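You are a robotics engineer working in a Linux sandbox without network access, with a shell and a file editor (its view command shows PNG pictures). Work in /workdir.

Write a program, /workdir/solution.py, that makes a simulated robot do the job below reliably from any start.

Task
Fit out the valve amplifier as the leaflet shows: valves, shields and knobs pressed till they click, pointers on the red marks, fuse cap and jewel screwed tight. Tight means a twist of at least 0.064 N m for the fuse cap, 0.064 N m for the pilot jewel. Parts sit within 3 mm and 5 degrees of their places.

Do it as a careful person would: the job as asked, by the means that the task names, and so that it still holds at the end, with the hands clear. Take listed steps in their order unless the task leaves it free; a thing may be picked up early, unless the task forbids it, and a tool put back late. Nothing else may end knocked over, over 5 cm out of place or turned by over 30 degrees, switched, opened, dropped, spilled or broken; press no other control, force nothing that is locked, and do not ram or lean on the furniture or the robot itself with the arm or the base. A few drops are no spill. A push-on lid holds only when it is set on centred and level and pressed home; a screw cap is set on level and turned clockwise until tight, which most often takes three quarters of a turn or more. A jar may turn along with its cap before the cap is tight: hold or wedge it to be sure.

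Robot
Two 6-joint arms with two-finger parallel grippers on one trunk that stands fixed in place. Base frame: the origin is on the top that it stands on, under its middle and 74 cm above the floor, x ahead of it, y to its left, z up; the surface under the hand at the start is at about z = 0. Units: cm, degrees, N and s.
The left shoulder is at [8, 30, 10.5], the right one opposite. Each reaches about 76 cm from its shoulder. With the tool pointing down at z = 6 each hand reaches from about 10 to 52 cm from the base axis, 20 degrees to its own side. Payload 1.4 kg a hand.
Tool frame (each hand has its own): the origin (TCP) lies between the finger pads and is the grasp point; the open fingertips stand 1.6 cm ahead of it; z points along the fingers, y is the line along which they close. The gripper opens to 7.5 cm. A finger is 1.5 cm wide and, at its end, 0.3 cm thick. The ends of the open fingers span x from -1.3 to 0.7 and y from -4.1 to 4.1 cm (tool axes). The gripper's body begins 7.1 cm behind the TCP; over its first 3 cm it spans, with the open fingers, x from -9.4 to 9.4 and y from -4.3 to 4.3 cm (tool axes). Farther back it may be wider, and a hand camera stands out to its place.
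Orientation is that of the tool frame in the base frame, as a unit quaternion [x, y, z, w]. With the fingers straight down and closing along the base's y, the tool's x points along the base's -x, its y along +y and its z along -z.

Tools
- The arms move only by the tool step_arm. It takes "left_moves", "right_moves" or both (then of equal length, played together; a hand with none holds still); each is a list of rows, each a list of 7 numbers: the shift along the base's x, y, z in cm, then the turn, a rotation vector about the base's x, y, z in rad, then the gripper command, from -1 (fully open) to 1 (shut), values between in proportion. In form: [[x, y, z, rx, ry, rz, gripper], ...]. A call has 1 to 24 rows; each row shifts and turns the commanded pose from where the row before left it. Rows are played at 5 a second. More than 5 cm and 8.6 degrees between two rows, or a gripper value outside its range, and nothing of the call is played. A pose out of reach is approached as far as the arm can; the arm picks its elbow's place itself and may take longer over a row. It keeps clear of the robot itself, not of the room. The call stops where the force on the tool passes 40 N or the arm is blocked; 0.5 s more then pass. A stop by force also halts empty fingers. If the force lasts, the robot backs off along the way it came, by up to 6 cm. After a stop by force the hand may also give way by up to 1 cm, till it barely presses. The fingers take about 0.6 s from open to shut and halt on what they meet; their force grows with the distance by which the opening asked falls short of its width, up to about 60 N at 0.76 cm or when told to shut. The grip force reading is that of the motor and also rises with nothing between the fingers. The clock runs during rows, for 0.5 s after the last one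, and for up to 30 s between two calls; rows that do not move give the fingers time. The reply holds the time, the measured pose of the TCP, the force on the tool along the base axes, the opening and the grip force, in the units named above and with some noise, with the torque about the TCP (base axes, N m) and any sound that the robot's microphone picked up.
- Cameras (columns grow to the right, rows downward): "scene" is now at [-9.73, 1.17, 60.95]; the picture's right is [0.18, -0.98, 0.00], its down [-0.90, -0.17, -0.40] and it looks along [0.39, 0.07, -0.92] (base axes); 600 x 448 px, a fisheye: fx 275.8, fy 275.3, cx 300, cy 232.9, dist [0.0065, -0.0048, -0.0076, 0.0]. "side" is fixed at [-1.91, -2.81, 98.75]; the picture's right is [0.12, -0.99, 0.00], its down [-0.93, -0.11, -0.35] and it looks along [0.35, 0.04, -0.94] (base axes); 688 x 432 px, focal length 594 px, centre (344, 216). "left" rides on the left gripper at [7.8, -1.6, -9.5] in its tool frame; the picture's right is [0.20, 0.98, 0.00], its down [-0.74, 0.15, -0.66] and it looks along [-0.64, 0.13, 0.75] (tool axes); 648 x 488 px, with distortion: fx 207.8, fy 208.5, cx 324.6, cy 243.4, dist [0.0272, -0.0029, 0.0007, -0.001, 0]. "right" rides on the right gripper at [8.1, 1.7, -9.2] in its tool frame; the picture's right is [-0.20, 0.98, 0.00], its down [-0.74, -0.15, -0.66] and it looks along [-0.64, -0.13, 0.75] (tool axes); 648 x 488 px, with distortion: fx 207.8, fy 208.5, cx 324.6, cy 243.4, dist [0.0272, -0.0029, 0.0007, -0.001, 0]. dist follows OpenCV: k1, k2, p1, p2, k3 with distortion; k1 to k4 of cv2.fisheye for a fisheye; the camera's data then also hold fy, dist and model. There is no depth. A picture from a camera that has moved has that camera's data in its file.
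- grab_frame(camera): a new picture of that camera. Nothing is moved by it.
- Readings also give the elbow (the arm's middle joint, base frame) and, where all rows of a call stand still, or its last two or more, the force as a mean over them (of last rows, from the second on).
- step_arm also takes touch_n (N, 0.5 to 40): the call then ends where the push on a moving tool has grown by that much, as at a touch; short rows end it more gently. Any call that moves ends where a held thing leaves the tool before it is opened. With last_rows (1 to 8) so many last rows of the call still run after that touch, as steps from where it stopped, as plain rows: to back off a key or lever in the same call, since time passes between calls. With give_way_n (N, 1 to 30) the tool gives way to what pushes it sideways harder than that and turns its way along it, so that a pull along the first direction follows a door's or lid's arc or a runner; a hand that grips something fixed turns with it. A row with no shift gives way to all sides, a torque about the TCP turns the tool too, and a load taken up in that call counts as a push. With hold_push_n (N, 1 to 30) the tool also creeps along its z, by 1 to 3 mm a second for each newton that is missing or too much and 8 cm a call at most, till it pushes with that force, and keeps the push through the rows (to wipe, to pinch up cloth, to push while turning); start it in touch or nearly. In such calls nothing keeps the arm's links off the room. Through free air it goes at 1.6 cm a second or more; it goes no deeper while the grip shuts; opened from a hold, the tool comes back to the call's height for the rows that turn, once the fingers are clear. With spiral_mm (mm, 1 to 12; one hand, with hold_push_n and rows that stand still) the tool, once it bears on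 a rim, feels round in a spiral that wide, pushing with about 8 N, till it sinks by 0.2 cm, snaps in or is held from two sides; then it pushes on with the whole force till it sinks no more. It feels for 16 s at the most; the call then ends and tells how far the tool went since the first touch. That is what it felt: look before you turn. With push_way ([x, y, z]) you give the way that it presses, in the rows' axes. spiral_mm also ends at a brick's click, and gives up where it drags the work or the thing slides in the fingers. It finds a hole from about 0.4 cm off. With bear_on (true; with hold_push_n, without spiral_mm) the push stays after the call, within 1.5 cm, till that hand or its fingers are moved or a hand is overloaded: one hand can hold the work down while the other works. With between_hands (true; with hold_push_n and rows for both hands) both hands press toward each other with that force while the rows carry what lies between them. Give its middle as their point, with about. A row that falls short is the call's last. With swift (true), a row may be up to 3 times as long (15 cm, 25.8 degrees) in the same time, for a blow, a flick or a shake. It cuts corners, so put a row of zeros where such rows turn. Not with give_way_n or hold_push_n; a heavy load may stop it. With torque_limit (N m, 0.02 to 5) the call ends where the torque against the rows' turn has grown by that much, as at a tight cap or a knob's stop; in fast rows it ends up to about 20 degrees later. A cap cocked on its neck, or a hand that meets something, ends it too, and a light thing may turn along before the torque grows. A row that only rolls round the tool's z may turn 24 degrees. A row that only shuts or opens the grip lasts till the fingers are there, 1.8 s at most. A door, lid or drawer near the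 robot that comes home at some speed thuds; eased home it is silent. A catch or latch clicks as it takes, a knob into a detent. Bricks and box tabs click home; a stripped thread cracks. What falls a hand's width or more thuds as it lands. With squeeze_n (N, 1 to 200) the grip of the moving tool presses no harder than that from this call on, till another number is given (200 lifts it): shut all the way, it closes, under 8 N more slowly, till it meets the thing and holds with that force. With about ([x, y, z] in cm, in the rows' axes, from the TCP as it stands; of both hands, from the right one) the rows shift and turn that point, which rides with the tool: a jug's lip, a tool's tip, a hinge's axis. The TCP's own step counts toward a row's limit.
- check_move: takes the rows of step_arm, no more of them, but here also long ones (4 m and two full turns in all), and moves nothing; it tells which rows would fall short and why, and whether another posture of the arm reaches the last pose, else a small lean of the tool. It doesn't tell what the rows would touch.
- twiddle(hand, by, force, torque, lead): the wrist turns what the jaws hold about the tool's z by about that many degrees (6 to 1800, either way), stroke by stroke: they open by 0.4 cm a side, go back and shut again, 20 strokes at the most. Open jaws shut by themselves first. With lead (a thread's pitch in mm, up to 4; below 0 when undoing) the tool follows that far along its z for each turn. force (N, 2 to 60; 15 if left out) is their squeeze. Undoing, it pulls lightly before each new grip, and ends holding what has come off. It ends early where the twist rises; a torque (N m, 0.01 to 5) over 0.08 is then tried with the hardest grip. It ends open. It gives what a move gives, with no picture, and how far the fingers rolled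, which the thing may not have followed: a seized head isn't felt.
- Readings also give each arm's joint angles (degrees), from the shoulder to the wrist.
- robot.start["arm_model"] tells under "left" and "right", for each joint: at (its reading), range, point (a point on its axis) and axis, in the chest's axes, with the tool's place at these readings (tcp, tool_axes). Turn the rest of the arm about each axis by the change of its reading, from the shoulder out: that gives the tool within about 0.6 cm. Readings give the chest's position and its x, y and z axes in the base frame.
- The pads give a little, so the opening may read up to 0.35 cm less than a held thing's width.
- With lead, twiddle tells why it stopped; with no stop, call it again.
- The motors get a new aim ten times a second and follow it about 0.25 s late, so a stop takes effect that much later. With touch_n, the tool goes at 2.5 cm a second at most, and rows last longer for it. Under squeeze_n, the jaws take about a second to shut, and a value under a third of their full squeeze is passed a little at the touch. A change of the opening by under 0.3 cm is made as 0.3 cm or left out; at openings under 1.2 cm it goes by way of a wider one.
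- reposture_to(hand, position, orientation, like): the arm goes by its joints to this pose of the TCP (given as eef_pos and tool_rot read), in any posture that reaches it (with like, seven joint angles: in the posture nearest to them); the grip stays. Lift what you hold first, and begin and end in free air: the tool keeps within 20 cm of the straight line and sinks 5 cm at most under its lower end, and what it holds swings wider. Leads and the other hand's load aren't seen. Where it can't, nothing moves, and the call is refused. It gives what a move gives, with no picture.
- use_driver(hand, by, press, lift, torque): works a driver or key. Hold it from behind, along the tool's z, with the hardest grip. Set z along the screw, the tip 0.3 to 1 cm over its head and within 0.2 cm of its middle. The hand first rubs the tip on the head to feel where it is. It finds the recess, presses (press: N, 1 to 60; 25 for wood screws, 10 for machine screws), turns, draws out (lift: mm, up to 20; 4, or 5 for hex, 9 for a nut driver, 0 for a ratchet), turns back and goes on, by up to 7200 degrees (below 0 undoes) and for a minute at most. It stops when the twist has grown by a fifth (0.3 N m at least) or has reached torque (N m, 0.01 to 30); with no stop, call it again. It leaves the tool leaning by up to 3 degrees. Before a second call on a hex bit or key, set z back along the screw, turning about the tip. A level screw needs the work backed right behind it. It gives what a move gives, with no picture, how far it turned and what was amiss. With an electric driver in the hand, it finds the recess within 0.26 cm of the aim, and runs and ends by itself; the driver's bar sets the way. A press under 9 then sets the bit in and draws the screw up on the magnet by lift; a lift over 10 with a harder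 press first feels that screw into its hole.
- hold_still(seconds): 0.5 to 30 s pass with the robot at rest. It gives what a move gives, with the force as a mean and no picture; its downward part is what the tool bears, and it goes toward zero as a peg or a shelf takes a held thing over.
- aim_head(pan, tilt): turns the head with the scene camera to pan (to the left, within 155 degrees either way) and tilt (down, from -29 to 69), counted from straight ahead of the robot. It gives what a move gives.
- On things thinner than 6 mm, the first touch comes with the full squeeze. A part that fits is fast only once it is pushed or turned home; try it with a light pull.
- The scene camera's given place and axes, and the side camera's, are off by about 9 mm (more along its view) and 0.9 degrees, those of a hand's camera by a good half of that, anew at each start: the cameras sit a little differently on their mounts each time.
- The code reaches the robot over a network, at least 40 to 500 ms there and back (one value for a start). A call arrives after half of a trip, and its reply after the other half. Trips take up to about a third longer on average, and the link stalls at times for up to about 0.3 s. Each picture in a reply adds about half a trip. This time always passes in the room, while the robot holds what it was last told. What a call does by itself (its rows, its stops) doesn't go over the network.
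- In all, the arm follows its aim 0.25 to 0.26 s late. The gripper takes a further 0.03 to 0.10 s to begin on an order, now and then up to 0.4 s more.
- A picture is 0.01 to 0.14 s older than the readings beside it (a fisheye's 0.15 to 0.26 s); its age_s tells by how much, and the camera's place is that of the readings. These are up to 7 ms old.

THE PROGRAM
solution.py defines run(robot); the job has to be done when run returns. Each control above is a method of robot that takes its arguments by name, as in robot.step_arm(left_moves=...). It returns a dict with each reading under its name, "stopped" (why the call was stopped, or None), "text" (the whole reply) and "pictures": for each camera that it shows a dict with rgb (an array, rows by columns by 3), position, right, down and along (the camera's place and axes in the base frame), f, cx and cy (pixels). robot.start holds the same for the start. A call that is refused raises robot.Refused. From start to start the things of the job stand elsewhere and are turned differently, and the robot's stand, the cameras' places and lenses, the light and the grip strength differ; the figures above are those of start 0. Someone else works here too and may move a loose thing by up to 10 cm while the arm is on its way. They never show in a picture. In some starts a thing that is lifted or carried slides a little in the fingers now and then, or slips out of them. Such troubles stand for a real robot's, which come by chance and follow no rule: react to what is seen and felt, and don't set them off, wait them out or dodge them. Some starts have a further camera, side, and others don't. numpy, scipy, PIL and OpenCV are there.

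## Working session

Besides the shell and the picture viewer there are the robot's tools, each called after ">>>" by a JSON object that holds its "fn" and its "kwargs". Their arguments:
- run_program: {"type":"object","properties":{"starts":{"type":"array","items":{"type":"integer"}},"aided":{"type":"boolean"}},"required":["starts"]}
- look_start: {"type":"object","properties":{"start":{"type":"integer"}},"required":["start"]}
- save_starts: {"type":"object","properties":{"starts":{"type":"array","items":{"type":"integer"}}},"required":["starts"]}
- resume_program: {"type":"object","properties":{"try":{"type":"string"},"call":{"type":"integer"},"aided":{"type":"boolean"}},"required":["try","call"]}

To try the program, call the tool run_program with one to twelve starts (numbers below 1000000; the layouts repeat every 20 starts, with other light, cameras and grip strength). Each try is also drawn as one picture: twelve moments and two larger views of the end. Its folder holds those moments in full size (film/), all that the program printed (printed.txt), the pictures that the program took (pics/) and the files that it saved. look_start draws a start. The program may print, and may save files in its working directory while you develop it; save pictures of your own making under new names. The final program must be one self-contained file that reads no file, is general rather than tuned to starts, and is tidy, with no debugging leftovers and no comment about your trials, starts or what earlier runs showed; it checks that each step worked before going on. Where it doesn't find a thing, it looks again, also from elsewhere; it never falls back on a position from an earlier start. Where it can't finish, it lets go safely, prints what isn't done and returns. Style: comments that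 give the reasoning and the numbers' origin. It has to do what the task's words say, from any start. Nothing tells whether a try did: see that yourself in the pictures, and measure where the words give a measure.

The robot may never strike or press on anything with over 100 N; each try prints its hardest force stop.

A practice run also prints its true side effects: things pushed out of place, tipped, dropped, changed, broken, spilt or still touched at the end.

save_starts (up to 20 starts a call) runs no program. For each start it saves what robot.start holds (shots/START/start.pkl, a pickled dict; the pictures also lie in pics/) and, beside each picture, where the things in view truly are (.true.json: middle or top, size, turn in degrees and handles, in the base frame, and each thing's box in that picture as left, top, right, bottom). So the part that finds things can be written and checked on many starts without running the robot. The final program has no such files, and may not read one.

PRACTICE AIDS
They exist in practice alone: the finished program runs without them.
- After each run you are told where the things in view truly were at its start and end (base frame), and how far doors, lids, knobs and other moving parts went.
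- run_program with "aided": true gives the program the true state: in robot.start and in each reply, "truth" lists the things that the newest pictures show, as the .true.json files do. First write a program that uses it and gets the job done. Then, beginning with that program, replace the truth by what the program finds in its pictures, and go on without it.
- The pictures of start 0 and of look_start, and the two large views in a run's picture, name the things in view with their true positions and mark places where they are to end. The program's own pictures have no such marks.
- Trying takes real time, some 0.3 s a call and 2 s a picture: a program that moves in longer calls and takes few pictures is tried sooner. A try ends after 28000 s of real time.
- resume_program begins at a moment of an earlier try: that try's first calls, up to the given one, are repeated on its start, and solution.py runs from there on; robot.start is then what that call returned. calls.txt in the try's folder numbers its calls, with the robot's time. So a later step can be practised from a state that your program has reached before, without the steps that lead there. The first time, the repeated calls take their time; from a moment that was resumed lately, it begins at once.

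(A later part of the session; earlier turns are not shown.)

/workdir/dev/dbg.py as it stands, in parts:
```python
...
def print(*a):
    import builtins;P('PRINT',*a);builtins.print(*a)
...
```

```bash
cd /workdir
for s in 0 2 3 4 5 7 8 9 10 12 14 17; do echo "--- $s"; grep -E "PRINT|mz|after|END|has left" runs/013_start$s/out.txt | cut -c1-260; done
```

```text
--- 0
  965    mz [ 0.05  0.05  0.12  0.11 -0.01  0.07  0.1   0.09  0.11  0.03  0.15 -0.03 -0.05  0.  ]
  965    after (array([-2.21, 12.26,  0.93]), np.float64(-33.02695034861361), 0)
 1183    mz [ 0.09 -0.05 -0.05  0.04  0.12  0.11  0.11  0.12  0.13  0.09  0.13  0.1   0.06 -0.09  0.06  0.02]
 1183    after (array([ -2.19, -12.14,   0.33]), np.float64(-65.02695034861361), 0)
 1371 PRINT All parts are fitted.
 1371 END 728 cpu 115
--- 2
  439   has left 265 valve shield [  1.32 -27.73  -5.4 ] [ -2.18 -27.51  -5.44]
  878    mz [ 0.08  0.1   0.11  0.04  0.08  0.07  0.1   0.02  0.09  0.12  0.09 -0.09 -0.09 -0.03]
  878    after (array([-2.25, 12.19,  0.93]), np.float64(-37.75616354565659), 0)
 1076    mz [ 0.08  0.07  0.07  0.09  0.1   0.13  0.04  0.11  0.1   0.09  0.09 -0.08  0.    0.05]
 1076    after (array([ -2.25, -12.21,   0.33]), np.float64(-63.75616354565659), 0)
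 1260 PRINT All parts are fitted.
 1260 END 735 cpu 120
--- 3
  939    mz [ 0.07  0.07  0.06  0.08  0.08  0.06  0.09  0.04  0.14  0.04  0.05 -0.08 -0.08 -0.02]
  939    after (array([-2.2 , 12.2 ,  0.93]), np.float64(-4.0), 0)
 1066    mz [ 0.1   0.13  0.05  0.1  -0.14 -0.01  0.  ]
 1066    after (array([ -2.2 , -12.2 ,   0.43]), np.float64(28.0), 0)
 1282 PRINT All parts are fitted.
 1282 END 719 cpu 126
--- 4
  949    mz [ 0.09  0.12  0.11  0.08  0.07  0.1   0.09  0.07  0.09  0.1   0.08  0.15 -0.02  0.   -0.03]
  949    after (array([-2.2 , 12.2 ,  0.93]), np.float64(-27.0), 0)
 1142    mz [ 0.11  0.1   0.11  0.08  0.15  0.1   0.11  0.1   0.12  0.11  0.09 -0.08  0.    0.06]
 1142    after (array([ -2.2 , -12.2 ,   0.33]), np.float64(-37.0), 0)
 1176    ! 663 step_arm ['stopped in row 7 (right hand): the force on the tool passed its limit at 40 N (the readings are from after the stop); the commanded pose is now the me']
 1176 PRINT Setback: the right arm was stopped: stopped in row 7 (right hand): the force on the tool passed its limit at 40 N (the readings are from after the stop); the commanded pose is now the measured one.
 1346 PRINT All parts are fitted.
 1346 END 789 cpu 127
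--- 5
  918    mz [ 0.14  0.11  0.05  0.08  0.11  0.09  0.08  0.11  0.13  0.1   0.12  0.12 -0.01  0.02 -0.01]
  918    after (array([-2.21, 12.15,  0.93]), np.float64(-23.519562706319874), 0)
 1132    mz [ 0.06  0.03  0.07  0.11  0.14  0.07  0.06  0.11  0.1   0.07  0.06 -0.05 -0.03 -0.08]
 1132    after (array([ -2.18, -12.26,   0.33]), np.float64(-2.5195627063198742), 0)
 1374 PRINT All parts are fitted.
 1374 END 745 cpu 115
--- 7
 1076    mz [ 0.06  0.1   0.07  0.09  0.08  0.09  0.1   0.12  0.08  0.04  0.09 -0.09 -0.01  0.02]
 1076    after (array([-2.2 , 12.23,  0.93]), np.float64(38.87099610696589), 0)
 1319    mz [ 0.15  0.1   0.11  0.06  0.13  0.1   0.13  0.11  0.12  0.1   0.08 -0.09  0.   -0.01]
 1319    after (array([ -2.2 , -12.18,   0.33]), np.float64(-10.12900389303411), 0)
 1618 PRINT All parts are fitted.
 1618 END 777 cpu 121
--- 8
  464   has left 271 valve shield [  1.52 -27.69  -5.4 ] [ -1.8  -29.4   -5.44]
  923    mz [ 0.1   0.07  0.06  0.1   0.07  0.05  0.08  0.07  0.12  0.12  0.06  0.09 -0.08 -0.07 -0.03]
  923    after (array([-2.2 , 12.2 ,  0.93]), np.float64(-14.0), 0)
 1131    mz [ 0.09  0.11  0.09  0.1   0.08  0.13  0.13  0.07  0.13  0.1   0.09  0.12 -0.05 -0.03  0.  ]
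 1131    after (array([ -2.2 , -12.2 ,   0.33]), np.float64(-3.0), 0)
 1363 PRINT All parts are fitted.
 1363 END 749 cpu 119
--- 9
   78   has left 38 fuse [ 1.94 30.94 -5.4 ] [ 2.   31.   -5.42]
  153   has left 79 fuse [ 1.94 30.94 -5.4 ] [ 2.   31.   -5.42]
  172   has left 87 fuse [ 1.98 30.98 -5.4 ] [ 2.   31.   -5.42]
  189   has left 95 fuse [ 1.98 30.94 -5.4 ] [ 2.   31.   -5.42]
  207   has left 103 fuse [ 1.94 30.98 -5.4 ] [ 2.   31.   -5.42]
  225   has left 111 fuse [ 1.9  30.91 -5.4 ] [ 2.   31.   -5.42]
  235 PRINT Setback: the power valve couldn't be picked up.
  244   has left 122 fuse [ 1.83 30.84 -5.4 ] [ 2.   31.   -5.42]
  262   has left 130 fuse [ 1.94 30.94 -5.4 ] [ 2.   31.   -5.42]
  280   has left 138 fuse [ 1.94 30.94 -5.4 ] [ 2.   31.   -5.42]
  299   has left 146 fuse [ 1.94 30.9  -5.4 ] [ 2.   31.   -5.42]
  317   has left 154 fuse [ 1.83 30.79 -5.4 ] [ 2.   31.   -5.42]
  326 PRINT Setback: the power valve couldn't be picked up.
  336   has left 165 fuse [ 1.94 30.98 -5.4 ] [ 2.   31.   -5.42]
  354   has left 173 fuse [ 1.83 30.8  -5.4 ] [ 2.   31.   -5.42]
  372   has left 181 fuse [ 1.94 30.94 -5.4 ] [ 2.   31.   -5.42]
  391   has left 189 fuse [ 1.9  30.91 -5.4 ] [ 2.   31.   -5.42]
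  542 PRINT Setback: the left arm can't reach [ 4.8 -5.8 12.8].
 1287    mz [ 0.01  0.09  0.08  0.09  0.04  0.1   0.09  0.05  0.09  0.17  0.03  0.15 -0.11  0.01  0.02]
 1287    after (array([-2.2 , 12.2 ,  0.93]), np.float64(-29.0), 0)
 1425    mz [ 0.1   0.07  0.07  0.09  0.08 -0.09 -0.05  0.01]
 1425    after (array([ -2.2 , -12.2 ,   0.43]), np.float64(8.0), 0)
 1629 PRINT All parts are fitted.
 1629 END 878 cpu 212
--- 10
  233 PRINT Setback: the left arm can't reach [ 4.8 -5.9 13.1].
  865    mz [ 0.12  0.11  0.1   0.1   0.11  0.09  0.11  0.07  0.1   0.1   0.09  0.17 -0.05 -0.07  0.03]
  865    after (array([-2.2 , 12.2 ,  0.93]), np.float64(-27.0), 0)
 1087    mz [ 0.06  0.05  0.09  0.08  0.06  0.11  0.09  0.1   0.1   0.09  0.06  0.02 -0.04 -0.01]
 1087    after (array([ -2.2 , -12.2 ,   0.33]), np.float64(-15.0), 0)
 1249 PRINT All parts are fitted.
 1249 END 775 cpu 121
--- 12
  975    mz [ 0.07  0.06  0.07  0.04  0.08  0.08  0.1   0.12  0.03  0.1   0.12  0.13 -0.13 -0.05  0.01]
  975    after (array([-2.21, 12.26,  0.93]), np.float64(-16.378740347270764), 0)
 1119    mz [ 0.09  0.04  0.06  0.11  0.03 -0.09 -0.07  0.04]
 1119    after (array([ -2.19, -12.15,   0.43]), np.float64(-0.3787403472707638), 0)
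 1370 PRINT All parts are fitted.
 1370 END 784 cpu 133
--- 14
 1050    mz [ 0.11  0.11  0.07  0.08  0.08  0.12  0.08  0.16  0.09  0.03  0.09  0.13 -0.08 -0.05 -0.02]
 1050    after (array([-2.17, 12.19,  0.93]), np.float64(-25.674756121817268), 0)
 1271    mz [ 0.1   0.15 -0.08 -0.02 -0.02 -0.02 -0.05 -0.05 -0.05  0.01 -0.03 -0.02 -0.02 -0.03 -0.06]
 1271    after (array([ -2.23, -12.21,   0.33]), np.float64(-67.67475612181725), 0)
 1515 PRINT All parts are fitted.
 1515 END 777 cpu 125
--- 17
  474 PRINT Setback: the preamp valve doesn't go into its seat.
  533   has left 275 valve shield [  1.52 -34.18  -5.4 ] [  3.21 -31.3   -5.44]
 1104    mz [ 0.08  0.05  0.07  0.06  0.02  0.06  0.08  0.09  0.08  0.04  0.05 -0.08  0.02 -0.04]
 1104    after (array([-2.21, 12.2 ,  0.93]), np.float64(-15.976079335175172), 0)
 1336    mz [ 0.07  0.11  0.1   0.09  0.11  0.09  0.06  0.12  0.07  0.09  0.09 -0.15 -0.05 -0.1 ]
 1336    after (array([ -2.19, -12.2 ,   0.33]), np.float64(-57.97607933517517), 0)
 1538 PRINT All parts are fitted.
 1538 END 762 cpu 128
```

```bash
cd /workdir && for s in 3 9 12 14 0; do echo "--- $s"; awk '/== pilot jewel/{f=1} /== pointer/{f=0} f' runs/013_start$s/out.txt | cut -c1-250; done
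```

```text
--- 3
  939 == pilot jewel (-2.2, -12.2) call 521 cpu 101
  939  grasp left 20 -43 [-5.55 23.64 -5.4 ]
  944    sight 523 marks [9] score 0.71 at [-5.68 23.55 -5.41] moved [-0.13 -0.09 -0.01] tilt 0.0 yaw 0.0 | err [ 0.02  0.05 -0.04] tilt 0 yaw 0.0
  949     settle x2 [ 0.   -0.02 -0.07] lead [-0.33  0.4   0.4  -0.51 -0.59 -0.36]
  949    sight 526 marks [0] score 0.74 at [-5.72 23.53 -5.41] moved [-0.05 -0.02  0.  ] tilt 0.0 yaw 0.0 | err [-0.02  0.03 -0.04] tilt 0 yaw 0.0
  955  grasped True 529 1.97
  969    measure 535 marks [11, 14] score [0.52 0.59 0.   0.   0.  ] at [ -2.05 -12.04   2.32] moved [ 0.01  0.01 -0.01] tilt 1.0 yaw -80.3 | err [ 0.05 -0.04 -0.01] tilt 2 yaw -37.0
  976     settle x3 [-0.01  0.   -0.31] lead [ 0.1  -0.85  0.81 -0.92  0.15 -0.54]
  976    measure 540 marks [12, 15] score [0.54 0.51 0.   0.   0.  ] at [ -2.22 -12.18   1.39] moved [-0.01  0.02  0.01] tilt 0.4 yaw -79.8 | err [-0.02 -0.08 -0.04] tilt 1 yaw -37.0
  984    check 546 marks [18, 11] score 0.67 at [ -2.19 -12.2    0.52] moved [ 0.01 -0.   -0.01] tilt 0.0 yaw 0.0 | err [ 0.01 -0.   -0.01] tilt 0 yaw -37.0
  984 == tighten 546
 1004     settle x3 [-0.03 -0.06 -0.03] lead [ 0.01  0.58  0.4  -0.51 -0.37 -0.95]
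 1052    ! 573 step_arm ['stopped in row 2 (right hand): the torque grew by the amount asked; the commanded pose is now the measured one']
 1061    ! 578 step_arm ['stopped in row 8 (right hand): the torque grew by the amount asked; the commanded pose is now the measured one']
 1066    mz [ 0.1   0.13  0.05  0.1  -0.14 -0.01  0.  ]
 1066    after (array([ -2.2 , -12.2 ,   0.43]), np.float64(28.0), 0)
--- 9
 1287 == pilot jewel (-2.2, -12.2) call 682 cpu 189
 1287  grasp left 15 -39 [-5.61 23.29 -5.4 ]
 1292    sight 684 marks [8] score 0.7 at [-5.68 23.52 -5.48] moved [-0.07  0.23 -0.08] tilt 0.0 yaw 0.0 | err [ 0.02  0.02 -0.11] tilt 0 yaw 0.0
 1297     settle x2 [-0.    0.01  0.12] lead [ 0.41  0.22  0.26 -0.39  0.48  0.72]
 1297    sight 687 marks [5] score 0.67 at [-5.6  23.47 -5.51] moved [ 0.08 -0.05 -0.03] tilt 0.0 yaw 0.0 | err [ 0.1  -0.03 -0.14] tilt 0 yaw 0.0
 1304  grasped True 690 1.99
 1317    measure 696 marks [17, 15] score [ 0.48  0.49 -0.1   0.1   0.  ] at [ -2.33 -11.88   3.75] moved [-0.05  0.13  0.09] tilt 1.0 yaw -77.3 | err [0.07 0.02 0.02] tilt 1 yaw -38.0
 1325     settle x3 [-0.02  0.02  0.  ] lead [ 0.18 -1.04  0.7  -0.67  0.31 -0.47]
 1325    measure 701 marks [13, 15] score [ 0.51  0.46 -0.1   0.1   0.  ] at [ -2.16 -12.16   1.56] moved [0.   0.01 0.01] tilt 0.3 yaw -77.1 | err [0.04 0.04 0.03] tilt 0 yaw -37.0
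 1333    check 707 marks [18, 15] score 0.66 at [ -2.21 -12.19   0.53] moved [-0.01  0.01 -0.  ] tilt 0.0 yaw 0.0 | err [-0.01  0.01 -0.  ] tilt 0 yaw -37.0
 1333 == tighten 707
 1354     settle x3 [-0.03 -0.02  0.04] lead [ 1.18  0.52  0.28 -0.59  0.74  1.13]
 1413    ! 738 step_arm ['stopped in row 3 (right hand): the torque grew by the amount asked; the commanded pose is now the measured one']
 1421    ! 743 step_arm ['stopped in row 3 (right hand): the torque grew by the amount asked; the commanded pose is now the measured one']
 1425    mz [ 0.1   0.07  0.07  0.09  0.08 -0.09 -0.05  0.01]
 1425    after (array([ -2.2 , -12.2 ,   0.43]), np.float64(8.0), 0)
--- 12
  975 == pilot jewel (-2.2, -12.2) call 546 cpu 101
  975  grasp left 20 -35 [-5.55 23.64 -5.4 ]
  980    sight 548 marks [16] score 0.7 at [-5.75 23.58 -5.37] moved [-0.2  -0.06  0.03] tilt 0.0 yaw 0.0 | err [-0.11  0.03  0.  ] tilt 0 yaw -0.4
  986     settle x3 [ 0.07 -0.03 -0.03] lead [ 0.11  0.25  0.46 -0.56 -0.39  0.38]
  986    sight 552 marks [10] score 0.74 at [-5.74 23.55 -5.35] moved [ 0.01 -0.02  0.02] tilt 0.0 yaw 0.0 | err [-0.11  0.01  0.02] tilt 0 yaw -0.4
  993  grasped True 555 2.0
 1006    measure 561 marks [15, 12] score [0.43 0.6  0.1  0.   0.  ] at [ -1.99 -12.23   2.39] moved [ 0.04 -0.11 -0.03] tilt 1.5 yaw -78.3 | err [ 0.01 -0.08 -0.04] tilt 2 yaw -42.4
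 1014     settle x3 [-0.12  0.04 -0.11] lead [-0.26 -1.12  0.54 -0.62  0.71 -0.28]
 1014    measure 566 marks [13, 14] score [0.37 0.53 0.1  0.   0.  ] at [ -2.52 -12.31   1.53] moved [-0.03  0.01  0.01] tilt 0.5 yaw -78.4 | err [-0.03 -0.07 -0.  ] tilt 0 yaw -42.4
 1021     settle x3 [-0.04  0.02 -0.18] lead [-0.25 -0.72  0.67 -0.66 -0.18  0.59]
 1021    measure 571 marks [12, 14] score [0.44 0.52 0.1  0.   0.  ] at [ -2.18 -12.17   1.44] moved [ 0.01 -0.   -0.01] tilt 0.6 yaw -78.4 | err [ 0.02 -0.02  0.01] tilt 1 yaw -42.4
 1028    check 577 marks [18, 12] score 0.68 at [ -2.19 -12.2    0.54] moved [0.01 0.   0.01] tilt 0.0 yaw 0.0 | err [ 0.   -0.05  0.01] tilt 0 yaw -41.4
 1028 == tighten 577
 1050     settle x4 [ 0.08 -0.02  0.06] lead [ 0.1   0.63  0.51 -0.86  0.02  0.07]
 1107    ! 609 step_arm ['stopped in row 3 (right hand): the torque grew by the amount asked; the commanded pose is now the measured one']
 1115    ! 614 step_arm ['stopped in row 4 (right hand): the torque grew by the amount asked; the commanded pose is now the measured one']
 1119    mz [ 0.09  0.04  0.06  0.11  0.03 -0.09 -0.07  0.04]
 1119    after (array([ -2.19, -12.15,   0.43]), np.float64(-0.3787403472707638), 0)
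--- 14
 1050 == pilot jewel (-2.2, -12.2) call 537 cpu 101
 1050  grasp left 20 -10 [-5.59 23.53 -5.4 ]
 1055    sight 539 marks [17] score 0.75 at [-5.59 23.46 -5.48] moved [-0.   -0.06 -0.08] tilt 0.0 yaw 0.0 | err [ 0.14 -0.   -0.11] tilt 0 yaw 0.3
 1063     settle x3 [-0.07  0.02 -0.08] lead [-0.28  0.17  0.64 -0.62 -0.45 -0.55]
 1063    sight 543 marks [11] score 0.85 at [-5.63 23.5  -5.44] moved [-0.04  0.04  0.04] tilt 0.0 yaw 0.0 | err [ 0.1   0.04 -0.07] tilt 0 yaw 0.3
 1070  grasped True 546 2.01
 1084    measure 552 marks [15, 15] score [0.45 0.48 0.   0.   0.  ] at [ -1.97 -11.91   2.4 ] moved [ 0.03 -0.01  0.03] tilt 1.4 yaw -78.0 | err [ 0.06  0.   -0.03] tilt 2 yaw -66.7
 1092     settle x3 [-0.06  0.04  0.22] lead [ 0.28 -0.56 -0.13 -0.19  0.34  0.62]
 1092    measure 557 marks [11, 15] score [0.53 0.43 0.1  0.   0.  ] at [ -2.13 -12.15   1.88] moved [-0.01 -0.02  0.  ] tilt 0.7 yaw -78.5 | err [ 0.   -0.04  0.05] tilt 0 yaw -67.7
 1101    check 563 marks [18, 15] score 0.69 at [ -2.21 -12.21   0.53] moved [-0.01 -0.01  0.  ] tilt 0.0 yaw -0.0 | err [ 0.03 -0.    0.  ] tilt 0 yaw -66.7
 1101 == tighten 563
 1122     settle x3 [-0.    0.05  0.02] lead [-0.23  0.35  0.45 -0.57  0.14 -0.46]
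 1151    ! 582 step_arm ['stopped in row 3 (right hand): the torque grew by the amount asked; the commanded pose is now the measured one']
 1257    ! 623 step_arm ['stopped in row 8 (right hand): the torque grew by the amount asked; the commanded pose is now the measured one']
 1266    ! 628 step_arm ['stopped in row 3 (right hand): the torque grew by the amount asked; the commanded pose is now the measured one']
 1271    mz [ 0.1   0.15 -0.08 -0.02 -0.02 -0.02 -0.05 -0.05 -0.05  0.01 -0.03 -0.02 -0.02 -0.03 -0.06]
 1271    after (array([ -2.23, -12.21,   0.33]), np.float64(-67.67475612181725), 0)
--- 0
  965 == pilot jewel (-2.2, -12.2) call 511 cpu 93
  965  grasp left 20 -10 [-5.65 23.56 -5.4 ]
  969    sight 513 marks [16] score 0.81 at [-5.64 23.5  -5.44] moved [ 0.   -0.06 -0.04] tilt 0.0 yaw -0.0 | err [ 0.06 -0.01 -0.07] tilt 0 yaw -0.0
  974     settle x2 [-0.01 -0.03  0.04] lead [ 0.23  0.12  0.35 -0.36 -0.3   0.31]
  974    sight 516 marks [11] score 0.87 at [-5.65 23.5  -5.43] moved [-0.  0.  0.] tilt 0.0 yaw -0.0 | err [ 0.05 -0.   -0.06] tilt 0 yaw -0.0
  982  grasped True 519 1.97
  995    measure 525 marks [14, 15] score [0.49 0.55 0.   0.   0.  ] at [ -2.02 -12.11   2.46] moved [ 0.02 -0.03  0.01] tilt 1.8 yaw -77.1 | err [0.07 0.02 0.03] tilt 2 yaw -65.0
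 1003     settle x3 [ 0.2  -0.01  0.11] lead [-0.34 -0.68 -0.21 -0.23  0.62 -0.36]
 1003    measure 530 marks [12, 15] score [0.48 0.49 0.1  0.   0.  ] at [ -2.19 -12.4    1.77] moved [-0.01 -0.02 -0.  ] tilt 0.4 yaw -77.7 | err [ 0.   -0.06  0.04] tilt 0 yaw -66.0
 1009     settle x2 [ 0.01 -0.03  0.02] lead [-0.1  -0.84 -0.06 -0.24 -0.03  0.29]
 1009    measure 534 marks [12, 15] score [0.5  0.51 0.1  0.   0.  ] at [ -2.14 -12.26   1.71] moved [-0. -0.  0.] tilt 0.7 yaw -77.8 | err [ 0.05 -0.02 -0.02] tilt 1 yaw -66.0
 1017    check 540 marks [17, 15] score 0.64 at [ -2.21 -12.2    0.54] moved [-0.01  0.    0.01] tilt 0.0 yaw 0.0 | err [-0.01 -0.06  0.01] tilt 0 yaw -66.0
 1017 == tighten 540
 1038     settle x3 [-0.05  0.07 -0.05] lead [ 0.55  0.77  0.19 -0.41  0.17  0.96]
 1056    ! 555 step_arm ['stopped in row 7 (right hand): the torque grew by the amount asked; the commanded pose is now the measured one']
 1065    ! 560 step_arm ['stopped in row 3 (right hand): the torque grew by the amount asked; the commanded pose is now the measured one']
 1169    ! 601 step_arm ['stopped in row 8 (right hand): the torque grew by the amount asked; the commanded pose is now the measured one']
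 1179    ! 606 step_arm ['stopped in row 5 (right hand): the torque grew by the amount asked; the commanded pose is now the measured one']
 1183    mz [ 0.09 -0.05 -0.05  0.04  0.12  0.11  0.11  0.12  0.13  0.09  0.13  0.1   0.06 -0.09  0.06  0.02]
 1183    after (array([ -2.19, -12.14,   0.33]), np.float64(-65.02695034861361), 0)
```

```bash
cd /workdir && ls runs/013_start3 runs/013_start3/film | head -40; for s in 3 9 0 2; do echo "--- 010 $s"; awk '/== pilot jewel/{f=1} /== pointer/{f=0} f' runs/010_start$s/out.txt | grep -vE "settle|measure|sight" | cut -c1-200 | tail -22; done
```

```text
runs/013_start3:
calls.txt
film
film.png
log.pkl
out.txt
pics
printed.txt
solution.py

runs/013_start3/film:
00_0s.png
01_34s.png
02_96s.png
03_139s.png
04_227s.png
05_316s.png
06_486s.png
07_672s.png
08_832s.png
09_977s.png
10_1207s.png
11_1282s.png
--- 010 3
  899  plan left 15 [-5.7  23.5  -5.37]
  912    grasped 569 marks [9] score [0.26] at [-5.83 23.59 -5.14] moved [0.12 0.07 0.03] tilt 0.1 yaw -13.3 | err [-0.13 -0.01  0.23] tilt 0 yaw 1.0
  950    check 593 marks [17, 12] score [0.22 0.73] at [ -2.26 -12.36   0.34] moved [-0.06 -0.16  0.04] tilt 0.0 yaw 0.0 | err [-0.06 -0.16 -0.19] tilt 0 yaw -67.0
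  959 arc 25 61.84169438798108 1.8416943879810788
  963 before (array([ -2.2 , -12.2 ,   0.53]), np.float64(-67.0), 0)
  979 stroke 0 sq 15 mz [0.11 0.12 0.09 0.14] F [-4.3 -4.4 -0.3] w 2.01 left 0.7 None truth (array([ -2.2 , -12.2 ,   0.53]), np.float64(-127.0), 0)
  991 stroke 1 sq 15 mz [0.1  0.08 0.14 0.12] F [-3.4 -4.8  0.1] w 2.02 left 0.4 None truth (array([ -2.2 , -12.2 ,   0.53]), np.float64(173.0), 0)
 1002 stroke 2 sq 15 mz [0.11 0.1  0.11 0.1 ] F [-0.3 -0.2 -0.2] w 2.02 left 0.6 None truth (array([ -2.2 , -12.2 ,   0.43]), np.float64(113.0), 0)
 1014 stroke 3 sq 15 mz [0.12 0.1  0.14 0.12] F [-3.  -3.7 -0.1] w 2.02 left 0.4 None truth (array([ -2.2 , -12.2 ,   0.43]), np.float64(51.0), 0)
 1026 stroke 4 sq 15 mz [0.1  0.09 0.14 0.12] F [-1.5 -1.5  0.4] w 2.01 left 0.6 None truth (array([ -2.2 , -12.2 ,   0.43]), np.float64(-10.0), 0)
 1038 stroke 5 sq 15 mz [0.09 0.1  0.12 0.11] F [-1.7 -3.1  0.2] w 2.01 left 0.6 None truth (array([ -2.2 , -12.2 ,   0.43]), np.float64(-71.0), 0)
 1050 stroke 6 sq 15 mz [0.1  0.09 0.15 0.12] F [-2.2 -3.   0.8] w 2.01 left 0.4 None truth (array([ -2.2 , -12.2 ,   0.43]), np.float64(-132.0), 0)
 1062 stroke 7 sq 15 mz [0.12 0.09 0.1  0.12] F [-1.4 -2.4 -0.1] w 2.01 left 0.7 None truth (array([ -2.2 , -12.2 ,   0.33]), np.float64(168.0), 0)
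 1074 stroke 8 sq 15 mz [0.16 0.21 0.17 0.16] F [-2.2 -3.5 -0.8] w 2.01 left 0.7 None truth (array([ -2.2 , -12.2 ,   0.33]), np.float64(107.0), 0)
 1086 stroke 9 sq 15 mz [0.14 0.14 0.13 0.13] F [-3.  -3.3  0.2] w 2.01 left 0.9 None truth (array([ -2.2 , -12.2 ,   0.33]), np.float64(46.0), 0)
 1098 stroke 10 sq 15 mz [0.13 0.12 0.16 0.1 ] F [-1.6 -1.8  0.4] w 2.01 left 0.9 None truth (array([ -2.2 , -12.2 ,   0.33]), np.float64(-13.0), 0)
 1109 stroke 11 sq 15 mz [0.14 0.18 0.12 0.29] F [-3.7 -3.8  0.3] w 2.02 left 1.3 None truth (array([ -2.2 , -12.2 ,   0.33]), np.float64(-66.0), 0)
 1121 stroke 12 sq 15 mz [0.14 0.22 0.22 0.14] F [-1.2 -2.7  0.2] w 2.02 left 1.4 None truth (array([ -2.2 , -12.2 ,   0.33]), np.float64(-66.0), 0)
 1132 stroke 13 sq 27 mz [0.22 0.38 0.27 0.37] F [-2.  -2.5 -0.3] w 2.01 left 1.9 None truth (array([ -2.2 , -12.2 ,   0.33]), np.float64(-66.0), 0)
 1144 stroke 14 sq 39 mz [0.27 0.44 0.29 0.39] F [-2.5 -3.5 -0.5] w 1.99 left 2.8 None truth (array([ -2.2 , -12.2 ,   0.33]), np.float64(-66.0), 0)
 1155 stroke 15 sq 51 mz [0.33 0.52 0.36 0.55] F [-0.2  0.2  1.5] w 1.96 left 2.9 None truth (array([ -2.2 , -12.2 ,   0.33]), np.float64(-66.0), 0)
 1166 stroke 16 sq 60 mz [0.31 0.49 0.49 0.59] F [-2.8 -5.4 -0.1] w 1.96 left 3.0 None truth (array([ -2.2 , -12.2 ,   0.33]), np.float64(-66.0), 0)
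--- 010 9
--- 010 0
  221 == pilot jewel (-2.2, -12.2) call 127
  221  plan left 20 [-5.7  23.51 -5.37]
  240    grasped 137 marks [4] score [0.36] at [-6.11 23.34 -5.08] moved [-0.02 -0.06  0.01] tilt 0.1 yaw 10.0 | err [-0.41 -0.07  0.29] tilt 0 yaw -0.0
  301    check 175 marks [11, 17] score [0.06 0.5 ] at [ -2.14 -12.35   0.34] moved [ 0.06 -0.15  0.04] tilt 0.0 yaw -0.0 | err [ 0.05 -0.21 -0.19] tilt 0 yaw -89.0
  310 arc 25 63.10263923845609 3.102639238456092
  314 before (array([ -2.19, -12.14,   0.53]), np.float64(-89.02695034861358), 0)
  328 stroke 0 sq 15 mz [0.09] F [-2.3 -3.4 -0.2] w 2.04 left 1.2 None truth (array([ -2.19, -12.14,   0.53]), np.float64(-148.02695034861358), 0)
  339 stroke 1 sq 15 mz [0.13] F [-3.  -4.2  0.4] w 2.04 left 1.3 None truth (array([ -2.19, -12.14,   0.53]), np.float64(152.97304965138642), 0)
  350 stroke 2 sq 15 mz [0.14] F [ 0.6 -0.7  0.7] w 2.04 left 1.1 None truth (array([ -2.19, -12.14,   0.43]), np.float64(93.97304965138642), 0)
  361 stroke 3 sq 15 mz [0.12] F [-1.  -4.1 -0.6] w 2.06 left 1.1 None truth (array([ -2.19, -12.14,   0.43]), np.float64(29.97304965138639), 0)
  372 stroke 4 sq 15 mz [0.1] F [-2.1 -2.2  0.7] w 2.04 left 1.3 None truth (array([ -2.19, -12.14,   0.43]), np.float64(-31.02695034861361), 0)
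  383 stroke 5 sq 15 mz [0.07] F [-2.2 -3.4  0.9] w 2.03 left 1.3 None truth (array([ -2.19, -12.14,   0.43]), np.float64(-93.02695034861358), 0)
  395 stroke 6 sq 15 mz [0.14] F [ 0.6 -0.2  0.8] w 2.0 left 1.2 None truth (array([ -2.19, -12.14,   0.43]), np.float64(-160.02695034861358), 0)
  406 stroke 7 sq 15 mz [0.09] F [-1.5 -4.   0.4] w 2.0 left 1.4 None truth (array([ -2.19, -12.14,   0.33]), np.float64(138.97304965138642), 0)
--- 010 2
  299 == pilot jewel (-2.2, -12.2) call 179
  299  plan left 20 [-5.7  23.48 -5.37]
  312    grasped 187 marks [6] score [0.18] at [-6.02 23.5  -5.1 ] moved [-0.01  0.12  0.05] tilt 0.1 yaw 6.6 | err [-0.31 -0.07  0.27] tilt 0 yaw 0.2
  353    check 216 marks [17, 18] score [0.06 0.68] at [ -2.08 -12.31   0.34] moved [ 0.12 -0.11  0.04] tilt 0.0 yaw 0.0 | err [ 0.17 -0.1  -0.19] tilt 0 yaw -85.8
  361 arc 25 60.444216834690046 0.4442168346900459
  365 before (array([ -2.25, -12.21,   0.53]), np.float64(-85.75616354565659), 0)
  379 stroke 0 sq 15 mz [0.07] F [-3.5 -4.4 -0.8] w 2.02 left 0.5 None truth (array([ -2.25, -12.21,   0.53]), np.float64(-143.7561635456566), 0)
  389 stroke 1 sq 15 mz [0.07] F [-1.8 -3.2  0.2] w 2.02 left 0.6 None truth (array([ -2.25, -12.21,   0.53]), np.float64(158.2438364543434), 0)
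  399 stroke 2 sq 15 mz [0.06] F [-2.6 -3.2 -0.6] w 2.02 left 0.4 None truth (array([ -2.25, -12.21,   0.43]), np.float64(100.24383645434341), 0)
  409 stroke 3 sq 15 mz [0.09] F [-2.7 -3.2 -0.1] w 2.0 left 0.8 None truth (array([ -2.25, -12.21,   0.43]), np.float64(44.24383645434341), 0)
  419 stroke 4 sq 15 mz [0.09] F [-3.3 -2.6  0.1] w 2.0 left 0.5 None truth (array([ -2.25, -12.21,   0.43]), np.float64(-14.756163545656591), 0)
  430 stroke 5 sq 15 mz [0.09] F [-1.  -1.5  0.3] w 2.0 left 1.0 None truth (array([ -2.25, -12.21,   0.43]), np.float64(-74.75616354565659), 0)
  440 stroke 6 sq 15 mz [0.09] F [0.4 0.  0.1] w 2.0 left 1.0 None truth (array([ -2.25, -12.21,   0.43]), np.float64(-133.7561635456566), 0)
  450 stroke 7 sq 15 mz [0.07] F [-1.1 -1.2 -0.9] w 2.0 left 0.6 None truth (array([ -2.25, -12.21,   0.33]), np.float64(167.2438364543434), 0)
```

```bash
cd /workdir && cat > tmp/t1.py <<'E'
import pickle,sys,numpy as np
np.set_printoptions(precision=2,suppress=True,linewidth=200)
d,a,b=sys.argv[1],int(sys.argv[2]),int(sys.argv[3]);side=sys.argv[4]
for l in pickle.load(open(f'runs/{d}/log.pkl','rb')):
    if l['what']=='call' and a<=l['n']<=b: print(l['n'],l['name'][:4],l['clock'],l[side+'_eef_pos'],l[side+'_contact_force'],l[side+'_moment'],l[side+'_gripper_width'])
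E
python3 tmp/t1.py 013_start3 550 585 right; cat runs/013_start3/printed.txt | tail -20; sed -n 550,582p runs/013_start3/calls.txt | cut -c1-200
```

```text
551 step 999.8 [30.06, -10.34, 12.05] [0.5, -0.5, 0.5] [0.02, 0.06, -0.05] 3.72
552 step 1001.9 [30.03, -10.28, 11.74] [0.8, -0.4, 1.6] [-0.03, 0.11, 0.01] 3.72
553 step 1004.0 [29.97, -10.37, 11.49] [0.8, -0.6, 1.7] [0.0, 0.06, -0.03] 3.72
555 step 1006.2 [29.96, -10.3, 9.29] [1.0, -0.7, 1.0] [-0.01, 0.09, -0.01] 3.72
556 step 1008.4 [29.94, -10.31, 9.11] [-0.1, -0.7, 3.2] [0.02, 0.0, -0.01] 1.99
557 step 1011.9 [29.63, -9.79, 9.04] [-1.7, -3.1, 0.2] [-0.01, 0.06, 0.1] 2.01
558 step 1013.4 [29.62, -9.79, 9.04] [0.0, -2.5, -0.2] [0.05, 0.01, 0.06] 3.71
559 step 1016.1 [29.83, -10.4, 8.66] [-2.7, -1.4, -3.2] [0.02, -0.06, -0.03] 3.71
560 step 1018.3 [29.96, -10.46, 8.64] [-1.4, -1.0, -0.4] [0.05, 0.15, -0.06] 2.02
561 step 1022.2 [29.53, -9.81, 8.66] [-1.1, -3.5, -0.1] [0.18, -0.07, 0.13] 1.99
562 step 1023.7 [29.58, -9.87, 8.66] [-0.8, -1.5, -1.3] [0.08, 0.03, 0.09] 3.69
563 step 1026.5 [29.8, -10.45, 8.67] [-2.2, -0.3, -1.3] [-0.02, -0.06, -0.04] 3.69
564 step 1028.8 [29.95, -10.49, 8.67] [-3.1, -1.5, -1.1] [0.0, -0.04, -0.07] 2.01
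565 step 1033.2 [29.51, -9.81, 8.66] [-2.2, -2.9, 0.2] [0.1, 0.02, 0.05] 1.99
566 step 1034.7 [29.61, -9.89, 8.68] [-0.5, -2.7, -1.2] [0.06, 0.0, 0.06] 3.69
567 step 1037.4 [29.88, -10.4, 8.68] [-1.2, -0.9, -1.8] [-0.03, -0.03, -0.07] 3.69
568 step 1039.6 [29.96, -10.45, 8.71] [-1.3, 0.0, 0.3] [-0.04, 0.1, -0.01] 2.01
569 step 1043.5 [29.55, -9.79, 8.68] [-2.3, -2.4, 0.6] [0.12, 0.08, 0.1] 1.99
570 step 1045.4 [29.64, -9.87, 8.69] [-2.0, -3.0, -1.5] [0.12, 0.02, 0.07] 3.69
571 step 1048.2 [29.84, -10.43, 8.62] [-3.4, -1.2, -2.2] [0.0, -0.06, -0.06] 3.69
572 step 1050.5 [29.9, -10.43, 8.63] [-0.3, -1.6, 0.6] [0.04, 0.13, 0.0] 2.02
573 step 1051.6 [29.85, -10.4, 8.66] [1.6, 0.9, -0.6] [0.08, 0.13, -0.14] 2.01
574 repo 1052.6 [29.85, -10.4, 8.66] [0.0, 0.6, -0.1] [0.0, 0.07, 0.0] 2.01
575 step 1054.1 [29.87, -10.42, 8.66] [1.0, -0.1, -0.4] [0.02, -0.02, -0.01] 3.71
576 step 1055.2 [29.8, -10.36, 8.65] [-2.5, -1.2, -0.5] [-0.03, -0.01, -0.07] 3.71
577 step 1057.4 [29.98, -10.41, 8.71] [-1.3, -1.0, 0.0] [0.01, -0.07, -0.01] 2.01
578 step 1061.1 [29.68, -9.97, 8.72] [1.2, 1.4, 0.6] [0.01, 0.06, -0.07] 1.99
579 repo 1062.0 [29.68, -9.98, 8.71] [-0.6, -0.4, 0.0] [0.01, -0.01, 0.0] 1.99
580 step 1063.6 [29.68, -9.97, 8.71] [0.3, 0.5, -0.1] [0.0, -0.02, -0.01] 3.69
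581 step 1065.5 [29.6, -10.01, 11.09] [-0.8, -0.2, -1.6] [0.03, -0.03, -0.04] 3.69
583 step 1069.2 [26.28, -19.28, 7.24] [1.1, 2.5, 2.7] [-0.03, 0.05, -0.04] 1.79
585 step 1074.4 [30.43, -16.7, 14.47] [0.7, 0.6, 0.5] [0.02, 0.08, 0.03] 7.5
All parts are fitted.
550 997.4 s grab_frame
551 999.8 s step_arm
552 1001.9 s step_arm
553 1004.0 s step_arm
554 1004.2 s grab_frame
555 1006.2 s step_arm
556 1008.4 s step_arm
557 1011.9 s step_arm
558 1013.4 s step_arm
559 1016.1 s step_arm
560 1018.3 s step_arm
561 1022.2 s step_arm
562 1023.7 s step_arm
563 1026.5 s step_arm
564 1028.8 s step_arm
565 1033.2 s step_arm
566 1034.7 s step_arm
567 1037.4 s step_arm
568 1039.6 s step_arm
569 1043.5 s step_arm
570 1045.4 s step_arm
571 1048.2 s step_arm
572 1050.5 s step_arm
573 1051.6 s step_arm
574 1052.6 s reposture_to
575 1054.1 s step_arm
576 1055.2 s step_arm
577 1057.4 s step_arm
578 1061.1 s step_arm
579 1062.0 s reposture_to
580 1063.6 s step_arm
581 1065.5 s step_arm
582 1065.7 s grab_frame
```

```bash
cd /workdir && echo "--- 4"; awk '$1>=1142 && $1<=1215' runs/013_start4/out.txt | grep -v flex | cut -c1-330; python3 tmp/t1.py 013_start4 655 668 right; echo "--- 17";  awk '$1>=385 && $1<=520' runs/013_start17/out.txt | grep -vE "flex|press" | cut -c1-250
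```

```text
--- 4
 1142    mz [ 0.11  0.1   0.11  0.08  0.15  0.1   0.11  0.1   0.12  0.11  0.09 -0.08  0.    0.06]
 1142    after (array([ -2.2 , -12.2 ,   0.33]), np.float64(-37.0), 0)
 1142 == pointer knob (-5.3, 5.8) call 645 cpu 106
 1142  grasp right 25 32 [ -5.71 -21.29  -5.4 ]
 1146    sight 647 marks [13] score 0.72 at [ -5.7  -21.16  -5.4 ] moved [ 0.02  0.13 -0.  ] tilt 0.0 yaw 34.5 | err [-0.03  0.05  0.02] tilt 0 yaw 35.0
 1151     settle x2 [ 0.04 -0.04 -0.05] lead [ 0.41  0.55  0.4  -0.61 -0.07 -0.18]
 1151    sight 650 marks [5] score 0.65 at [ -5.63 -21.12  -5.45] moved [ 0.07  0.04 -0.04] tilt 0.0 yaw 35.0 | err [ 0.04  0.09 -0.03] tilt 0 yaw 35.0
 1156  grasped True 653 0.91
 1164    measure 657 marks [28, 39] score [0.78 0.44 0.   0.   0.  ] at [-5.86  6.12  3.02] moved [ 0.06 -0.01  0.01] tilt 0.6 yaw 0.1 | err [-0.06  0.02  0.04] tilt 0 yaw 0.0
 1172     settle x3 [-0.07  0.11 -0.14] lead [ 0.34 -0.04  0.18 -0.32  0.23  0.39]
 1172    measure 662 marks [20, 38] score [0.78 0.4  0.   0.   0.  ] at [-5.18  5.75  1.37] moved [ 0.01 -0.   -0.  ] tilt 0.4 yaw -0.0 | err [-0.08  0.05 -0.01] tilt 1 yaw 0.0
 1176    ! 663 step_arm ['stopped in row 7 (right hand): the force on the tool passed its limit at 40 N (the readings are from after the stop); the commanded pose is now the me']
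 1176 PRINT Setback: the right arm was stopped: stopped in row 7 (right hand): the force on the tool passed its limit at 40 N (the readings are from after the stop); the commanded pose is now the measured one.
 1176  recover 664 [(array([ 3.82, 21.11,  7.62]), 1.39), (array([-5.16,  5.64,  4.38]), 0.91)]
 1176    truth left [('pointer knob', array([-4.7 ,  5.61,  1.38]), -2, 1), ('pointer knob', array([ -5.63, -27.45,  -5.42]), -50, 0), ('pointer knob', array([ -5.69, -33.65,  -5.42]), 15, 0)]
 1176    truth right [('pointer knob', array([-4.7 ,  5.61,  1.38]), -2, 1), ('pointer knob', array([ -5.63, -27.45,  -5.42]), -50, 0), ('pointer knob', array([ -5.69, -33.65,  -5.42]), 15, 0)]
 1176    truth scene [('pointer knob', array([-4.7 ,  5.61,  1.38]), -2, 1), ('pointer knob', array([ -5.63, -27.45,  -5.42]), -50, 0), ('pointer knob', array([ -5.69, -33.65,  -5.42]), 15, 0)]
 1178 == pointer knob (-5.3, 5.8) call 668 cpu 110
 1181    measure 672 marks [26, 39] score [0.68 0.46 0.   0.   0.  ] at [-5.2   5.95  3.33] moved [-0.02  0.01  0.01] tilt 0.4 yaw -0.8 | err [ 0.    0.05 -0.05] tilt 1 yaw -1.0
 1189     settle x3 [ 0.13 -0.19 -0.  ] lead [-0.45 -1.11  0.79 -0.64  0.68  0.31]
 1189    measure 677 marks [24, 37] score [0.7  0.44 0.   0.   0.  ] at [-5.33  5.7   1.5 ] moved [-0.   -0.   -0.01] tilt 0.2 yaw 0.3 | err [-0.03 -0.    0.02] tilt 0 yaw 0.0
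 1197     settle x3 [ 0.03 -0.01  0.06] lead [-0.25 -0.65  0.03 -0.14 -0.18 -0.44]
 1197    measure 682 marks [26, 39] score [0.74 0.49 0.   0.   0.  ] at [-5.25  5.75  1.67] moved [ 0. -0. -0.] tilt 0.1 yaw 0.1 | err [-0.05  0.05 -0.01] tilt 0 yaw 0.0
 1203    ! 685 step_arm ['the right tool went since the first touch: [-0.01, -0.01, -0.8]', 'stopped in row 1 (right hand): it sank and bears again, or is held from two sides; the commanded pose is now the measured one']
 1205     press 8 [-5.39  5.72  0.29] [-0.9 -1.1  5.2] 0.91 0
 1207     press 11 [-5.48  5.72  0.23] [-1.2 -0.6  9.4] 0.91 0
 1208     press 14 [-5.59  5.67  0.19] [ 0.1  1.5 12.6] 0.91 0
 1209     press 17 [-5.64  5.62  0.12] [-0.1  0.1 15.7] 0.91 0
 1210    ! 693 step_arm ['heard: snap']
 1210     press 20 [-5.7   5.64 -0.03] [-1.6 -2.1 15.7] 0.91 1
 1212     press 0 [-5.23  5.77  0.32] [1.1 3.1 1.5] 0.91 1
655 step 1164.0 [26.31, 9.08, 13.61] [-2.5, -5.2, -2.5] [0.09, -0.01, -0.03] 0.91
658 step 1167.7 [27.04, 8.7, 11.97] [2.8, 3.5, 4.4] [-0.09, 0.09, 0.1] 0.91
659 step 1169.8 [26.65, 8.98, 11.63] [0.2, -2.1, -0.9] [-0.02, 0.09, 0.06] 0.91
660 step 1171.8 [26.84, 8.91, 11.99] [1.6, 2.3, 1.1] [0.01, 0.04, 0.01] 0.91
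663 step 1175.5 [27.28, 8.76, 11.96] [-0.5, 0.4, 0.3] [0.0, 0.01, 0.0] 0.91
664 repo 1176.3 [27.31, 8.74, 11.96] [-0.2, 0.5, 0.7] [-0.05, 0.02, -0.02] 0.91
668 step 1178.2 [27.27, 8.76, 15.08] [-2.4, -9.6, -5.6] [0.05, -0.02, -0.05] 0.91
--- 17
  393    sight 196 marks [0] score 0.66 at [  9.14 -28.64  -5.35] moved [0.27 0.3  0.05] tilt 0.0 yaw -0.0 | err [ 0.13 -0.14  0.02] tilt 0 yaw 0.0
  401     settle x3 [-0.02  0.01 -0.07] lead [-0.19  0.57  0.21 -0.25  0.58 -0.3 ]
  401    sight 200 marks [0] score 0.51 at [  9.04 -28.76  -5.34] moved [-0.1  -0.12  0.01] tilt 0.0 yaw -0.0 | err [ 0.03 -0.26  0.03] tilt 0 yaw 0.0
  408  grasped True 203 1.99
  418    measure 208 marks [10, 35] score [ 0.5  0.4 -0.1 -0.3 -3. ] at [-0.65 -0.66  2.15] moved [ 0.13  0.01 -0.29] tilt 3.1 yaw 11.6 | err [ 0.05 -0.06  0.02] tilt 2 yaw 5.0
  428     settle x3 [ 0.    0.03 -0.03] lead [ 0.2   0.81  0.1  -0.35  0.55 -0.66]
  428    measure 213 marks [11, 36] score [ 0.21  0.46 -0.4  -0.3   0.  ] at [-0.78 -0.25  1.08] moved [-0.58 -0.1   0.03] tilt 3.6 yaw 11.2 | err [-0.68 -0.15  0.05] tilt 3 yaw 4.0
  437     settle x3 [0.04 0.04 0.04] lead [ 0.1   0.81  0.05 -0.38 -0.42 -0.06]
  437    measure 218 marks [12, 32] score [ 0.08  0.4  -0.4  -0.3   0.  ] at [-0.31 -0.05  1.12] moved [ 0.02 -0.    0.01] tilt 0.6 yaw 11.5 | err [-0.51 -0.15 -0.01] tilt 1 yaw 5.0
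  442     settle x1 [ 0.06 -0.01 -0.01] lead [ 0.1   0.81  0.05 -0.38 -0.42 -0.06]
  442    measure 221 marks [13, 30] score [ 0.08  0.39 -0.4  -0.3   0.  ] at [-0.32  0.01  0.99] moved [ 0.03  0.03 -0.03] tilt 0.1 yaw 11.5 | err [-0.52 -0.09 -0.04] tilt 0 yaw 5.0
  453     settle x2 [-0.02  0.05  0.01] lead [ 0.27  0.89 -0.11 -0.18 -0.37  0.02]
  453    measure 228 marks [11, 35] score [ 0.14  0.41 -0.4  -0.3   0.  ] at [-0.46 -0.04  1.01] moved [-0.02 -0.01  0.  ] tilt 0.7 yaw 11.8 | err [-0.56 -0.04 -0.02] tilt 0 yaw 5.0
  467     settle x3 [ 0.07  0.01 -0.01] lead [-0.05  0.77  0.12 -0.4  -0.57 -0.03]
  467    measure 236 marks [13, 31] score [ 0.17  0.36 -0.4  -0.3   0.  ] at [-0.37 -0.03  1.03] moved [ 0.01 -0.01  0.01] tilt 0.4 yaw 11.7 | err [-0.57 -0.13  0.  ] tilt 0 yaw 5.0
  474 PRINT Setback: the preamp valve doesn't go into its seat.
  474  recover 239 [(array([12.17,  7.5 ,  7.71]), 1.47), (array([-0.35, -0.02,  5.38]), 1.97)]
  474    truth left [('preamp valve', array([-0.3 ,  5.8 ,  0.13]), 22, 1), ('preamp valve', array([ 0.  , -0.  ,  1.33]), 5, 1), ('preamp valve', array([  9.01, -33.5 ,  -5.37]), 0, 0)]
  474    truth right [('preamp valve', array([-0.3 ,  5.8 ,  0.13]), 22, 1), ('preamp valve', array([ 0.  , -0.  ,  1.33]), 5, 1), ('preamp valve', array([  9.01, -33.5 ,  -5.37]), 0, 0)]
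  474    truth scene [('preamp valve', array([-0.3 ,  5.8 ,  0.13]), 22, 1), ('preamp valve', array([ 0.  , -0.  ,  1.33]), 5, 1), ('preamp valve', array([  9.01, -33.5 ,  -5.37]), 0, 0)]
  477 == preamp valve (-0.4, 0.0) call 243 cpu 54
  483    measure 247 marks [34, 36] score [ 0.29  0.33 -0.2  -0.4  -6.  ] at [0.1  0.14 2.81] moved [ 0.62  0.13 -0.04] tilt 6.7 yaw 11.7 | err [ 0.1   0.04 -0.02] tilt 1 yaw 5.0
  492     settle x3 [ 0.02 -0.04 -0.15] lead [ 0.32  0.94  0.14 -0.39  0.46 -0.42]
  492    measure 252 marks [33, 40] score [ 0.28  0.34 -0.2  -0.4  -6.  ] at [-0.4  -0.15  0.9 ] moved [-0.13 -0.03 -0.04] tilt 1.5 yaw 11.4 | err [-0.4  -0.05 -0.03] tilt 7 yaw 4.0
  502     settle x3 [0.06 0.06 0.01] lead [ 0.25  0.98 -0.14 -0.19 -0.31  0.15]
  502    measure 257 marks [32, 37] score [ 0.18  0.45 -0.2  -0.4  -6.  ] at [-0.25 -0.    1.01] moved [ 0.06  0.   -0.02] tilt 0.6 yaw 11.4 | err [-0.25 -0.   -0.12] tilt 6 yaw 4.0
  507     settle x1 [-0.    0.04 -0.09] lead [ 0.25  0.98 -0.14 -0.19 -0.31  0.15]
  507    measure 260 marks [32, 40] score [ 0.16  0.4  -0.2  -0.4  -6.  ] at [-0.42 -0.03  0.99] moved [ 0.  0. -0.] tilt 0.3 yaw 11.5 | err [-0.22 -0.03 -0.04] tilt 6 yaw 4.0
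  518    ! 267 step_arm ['heard: snap']
```

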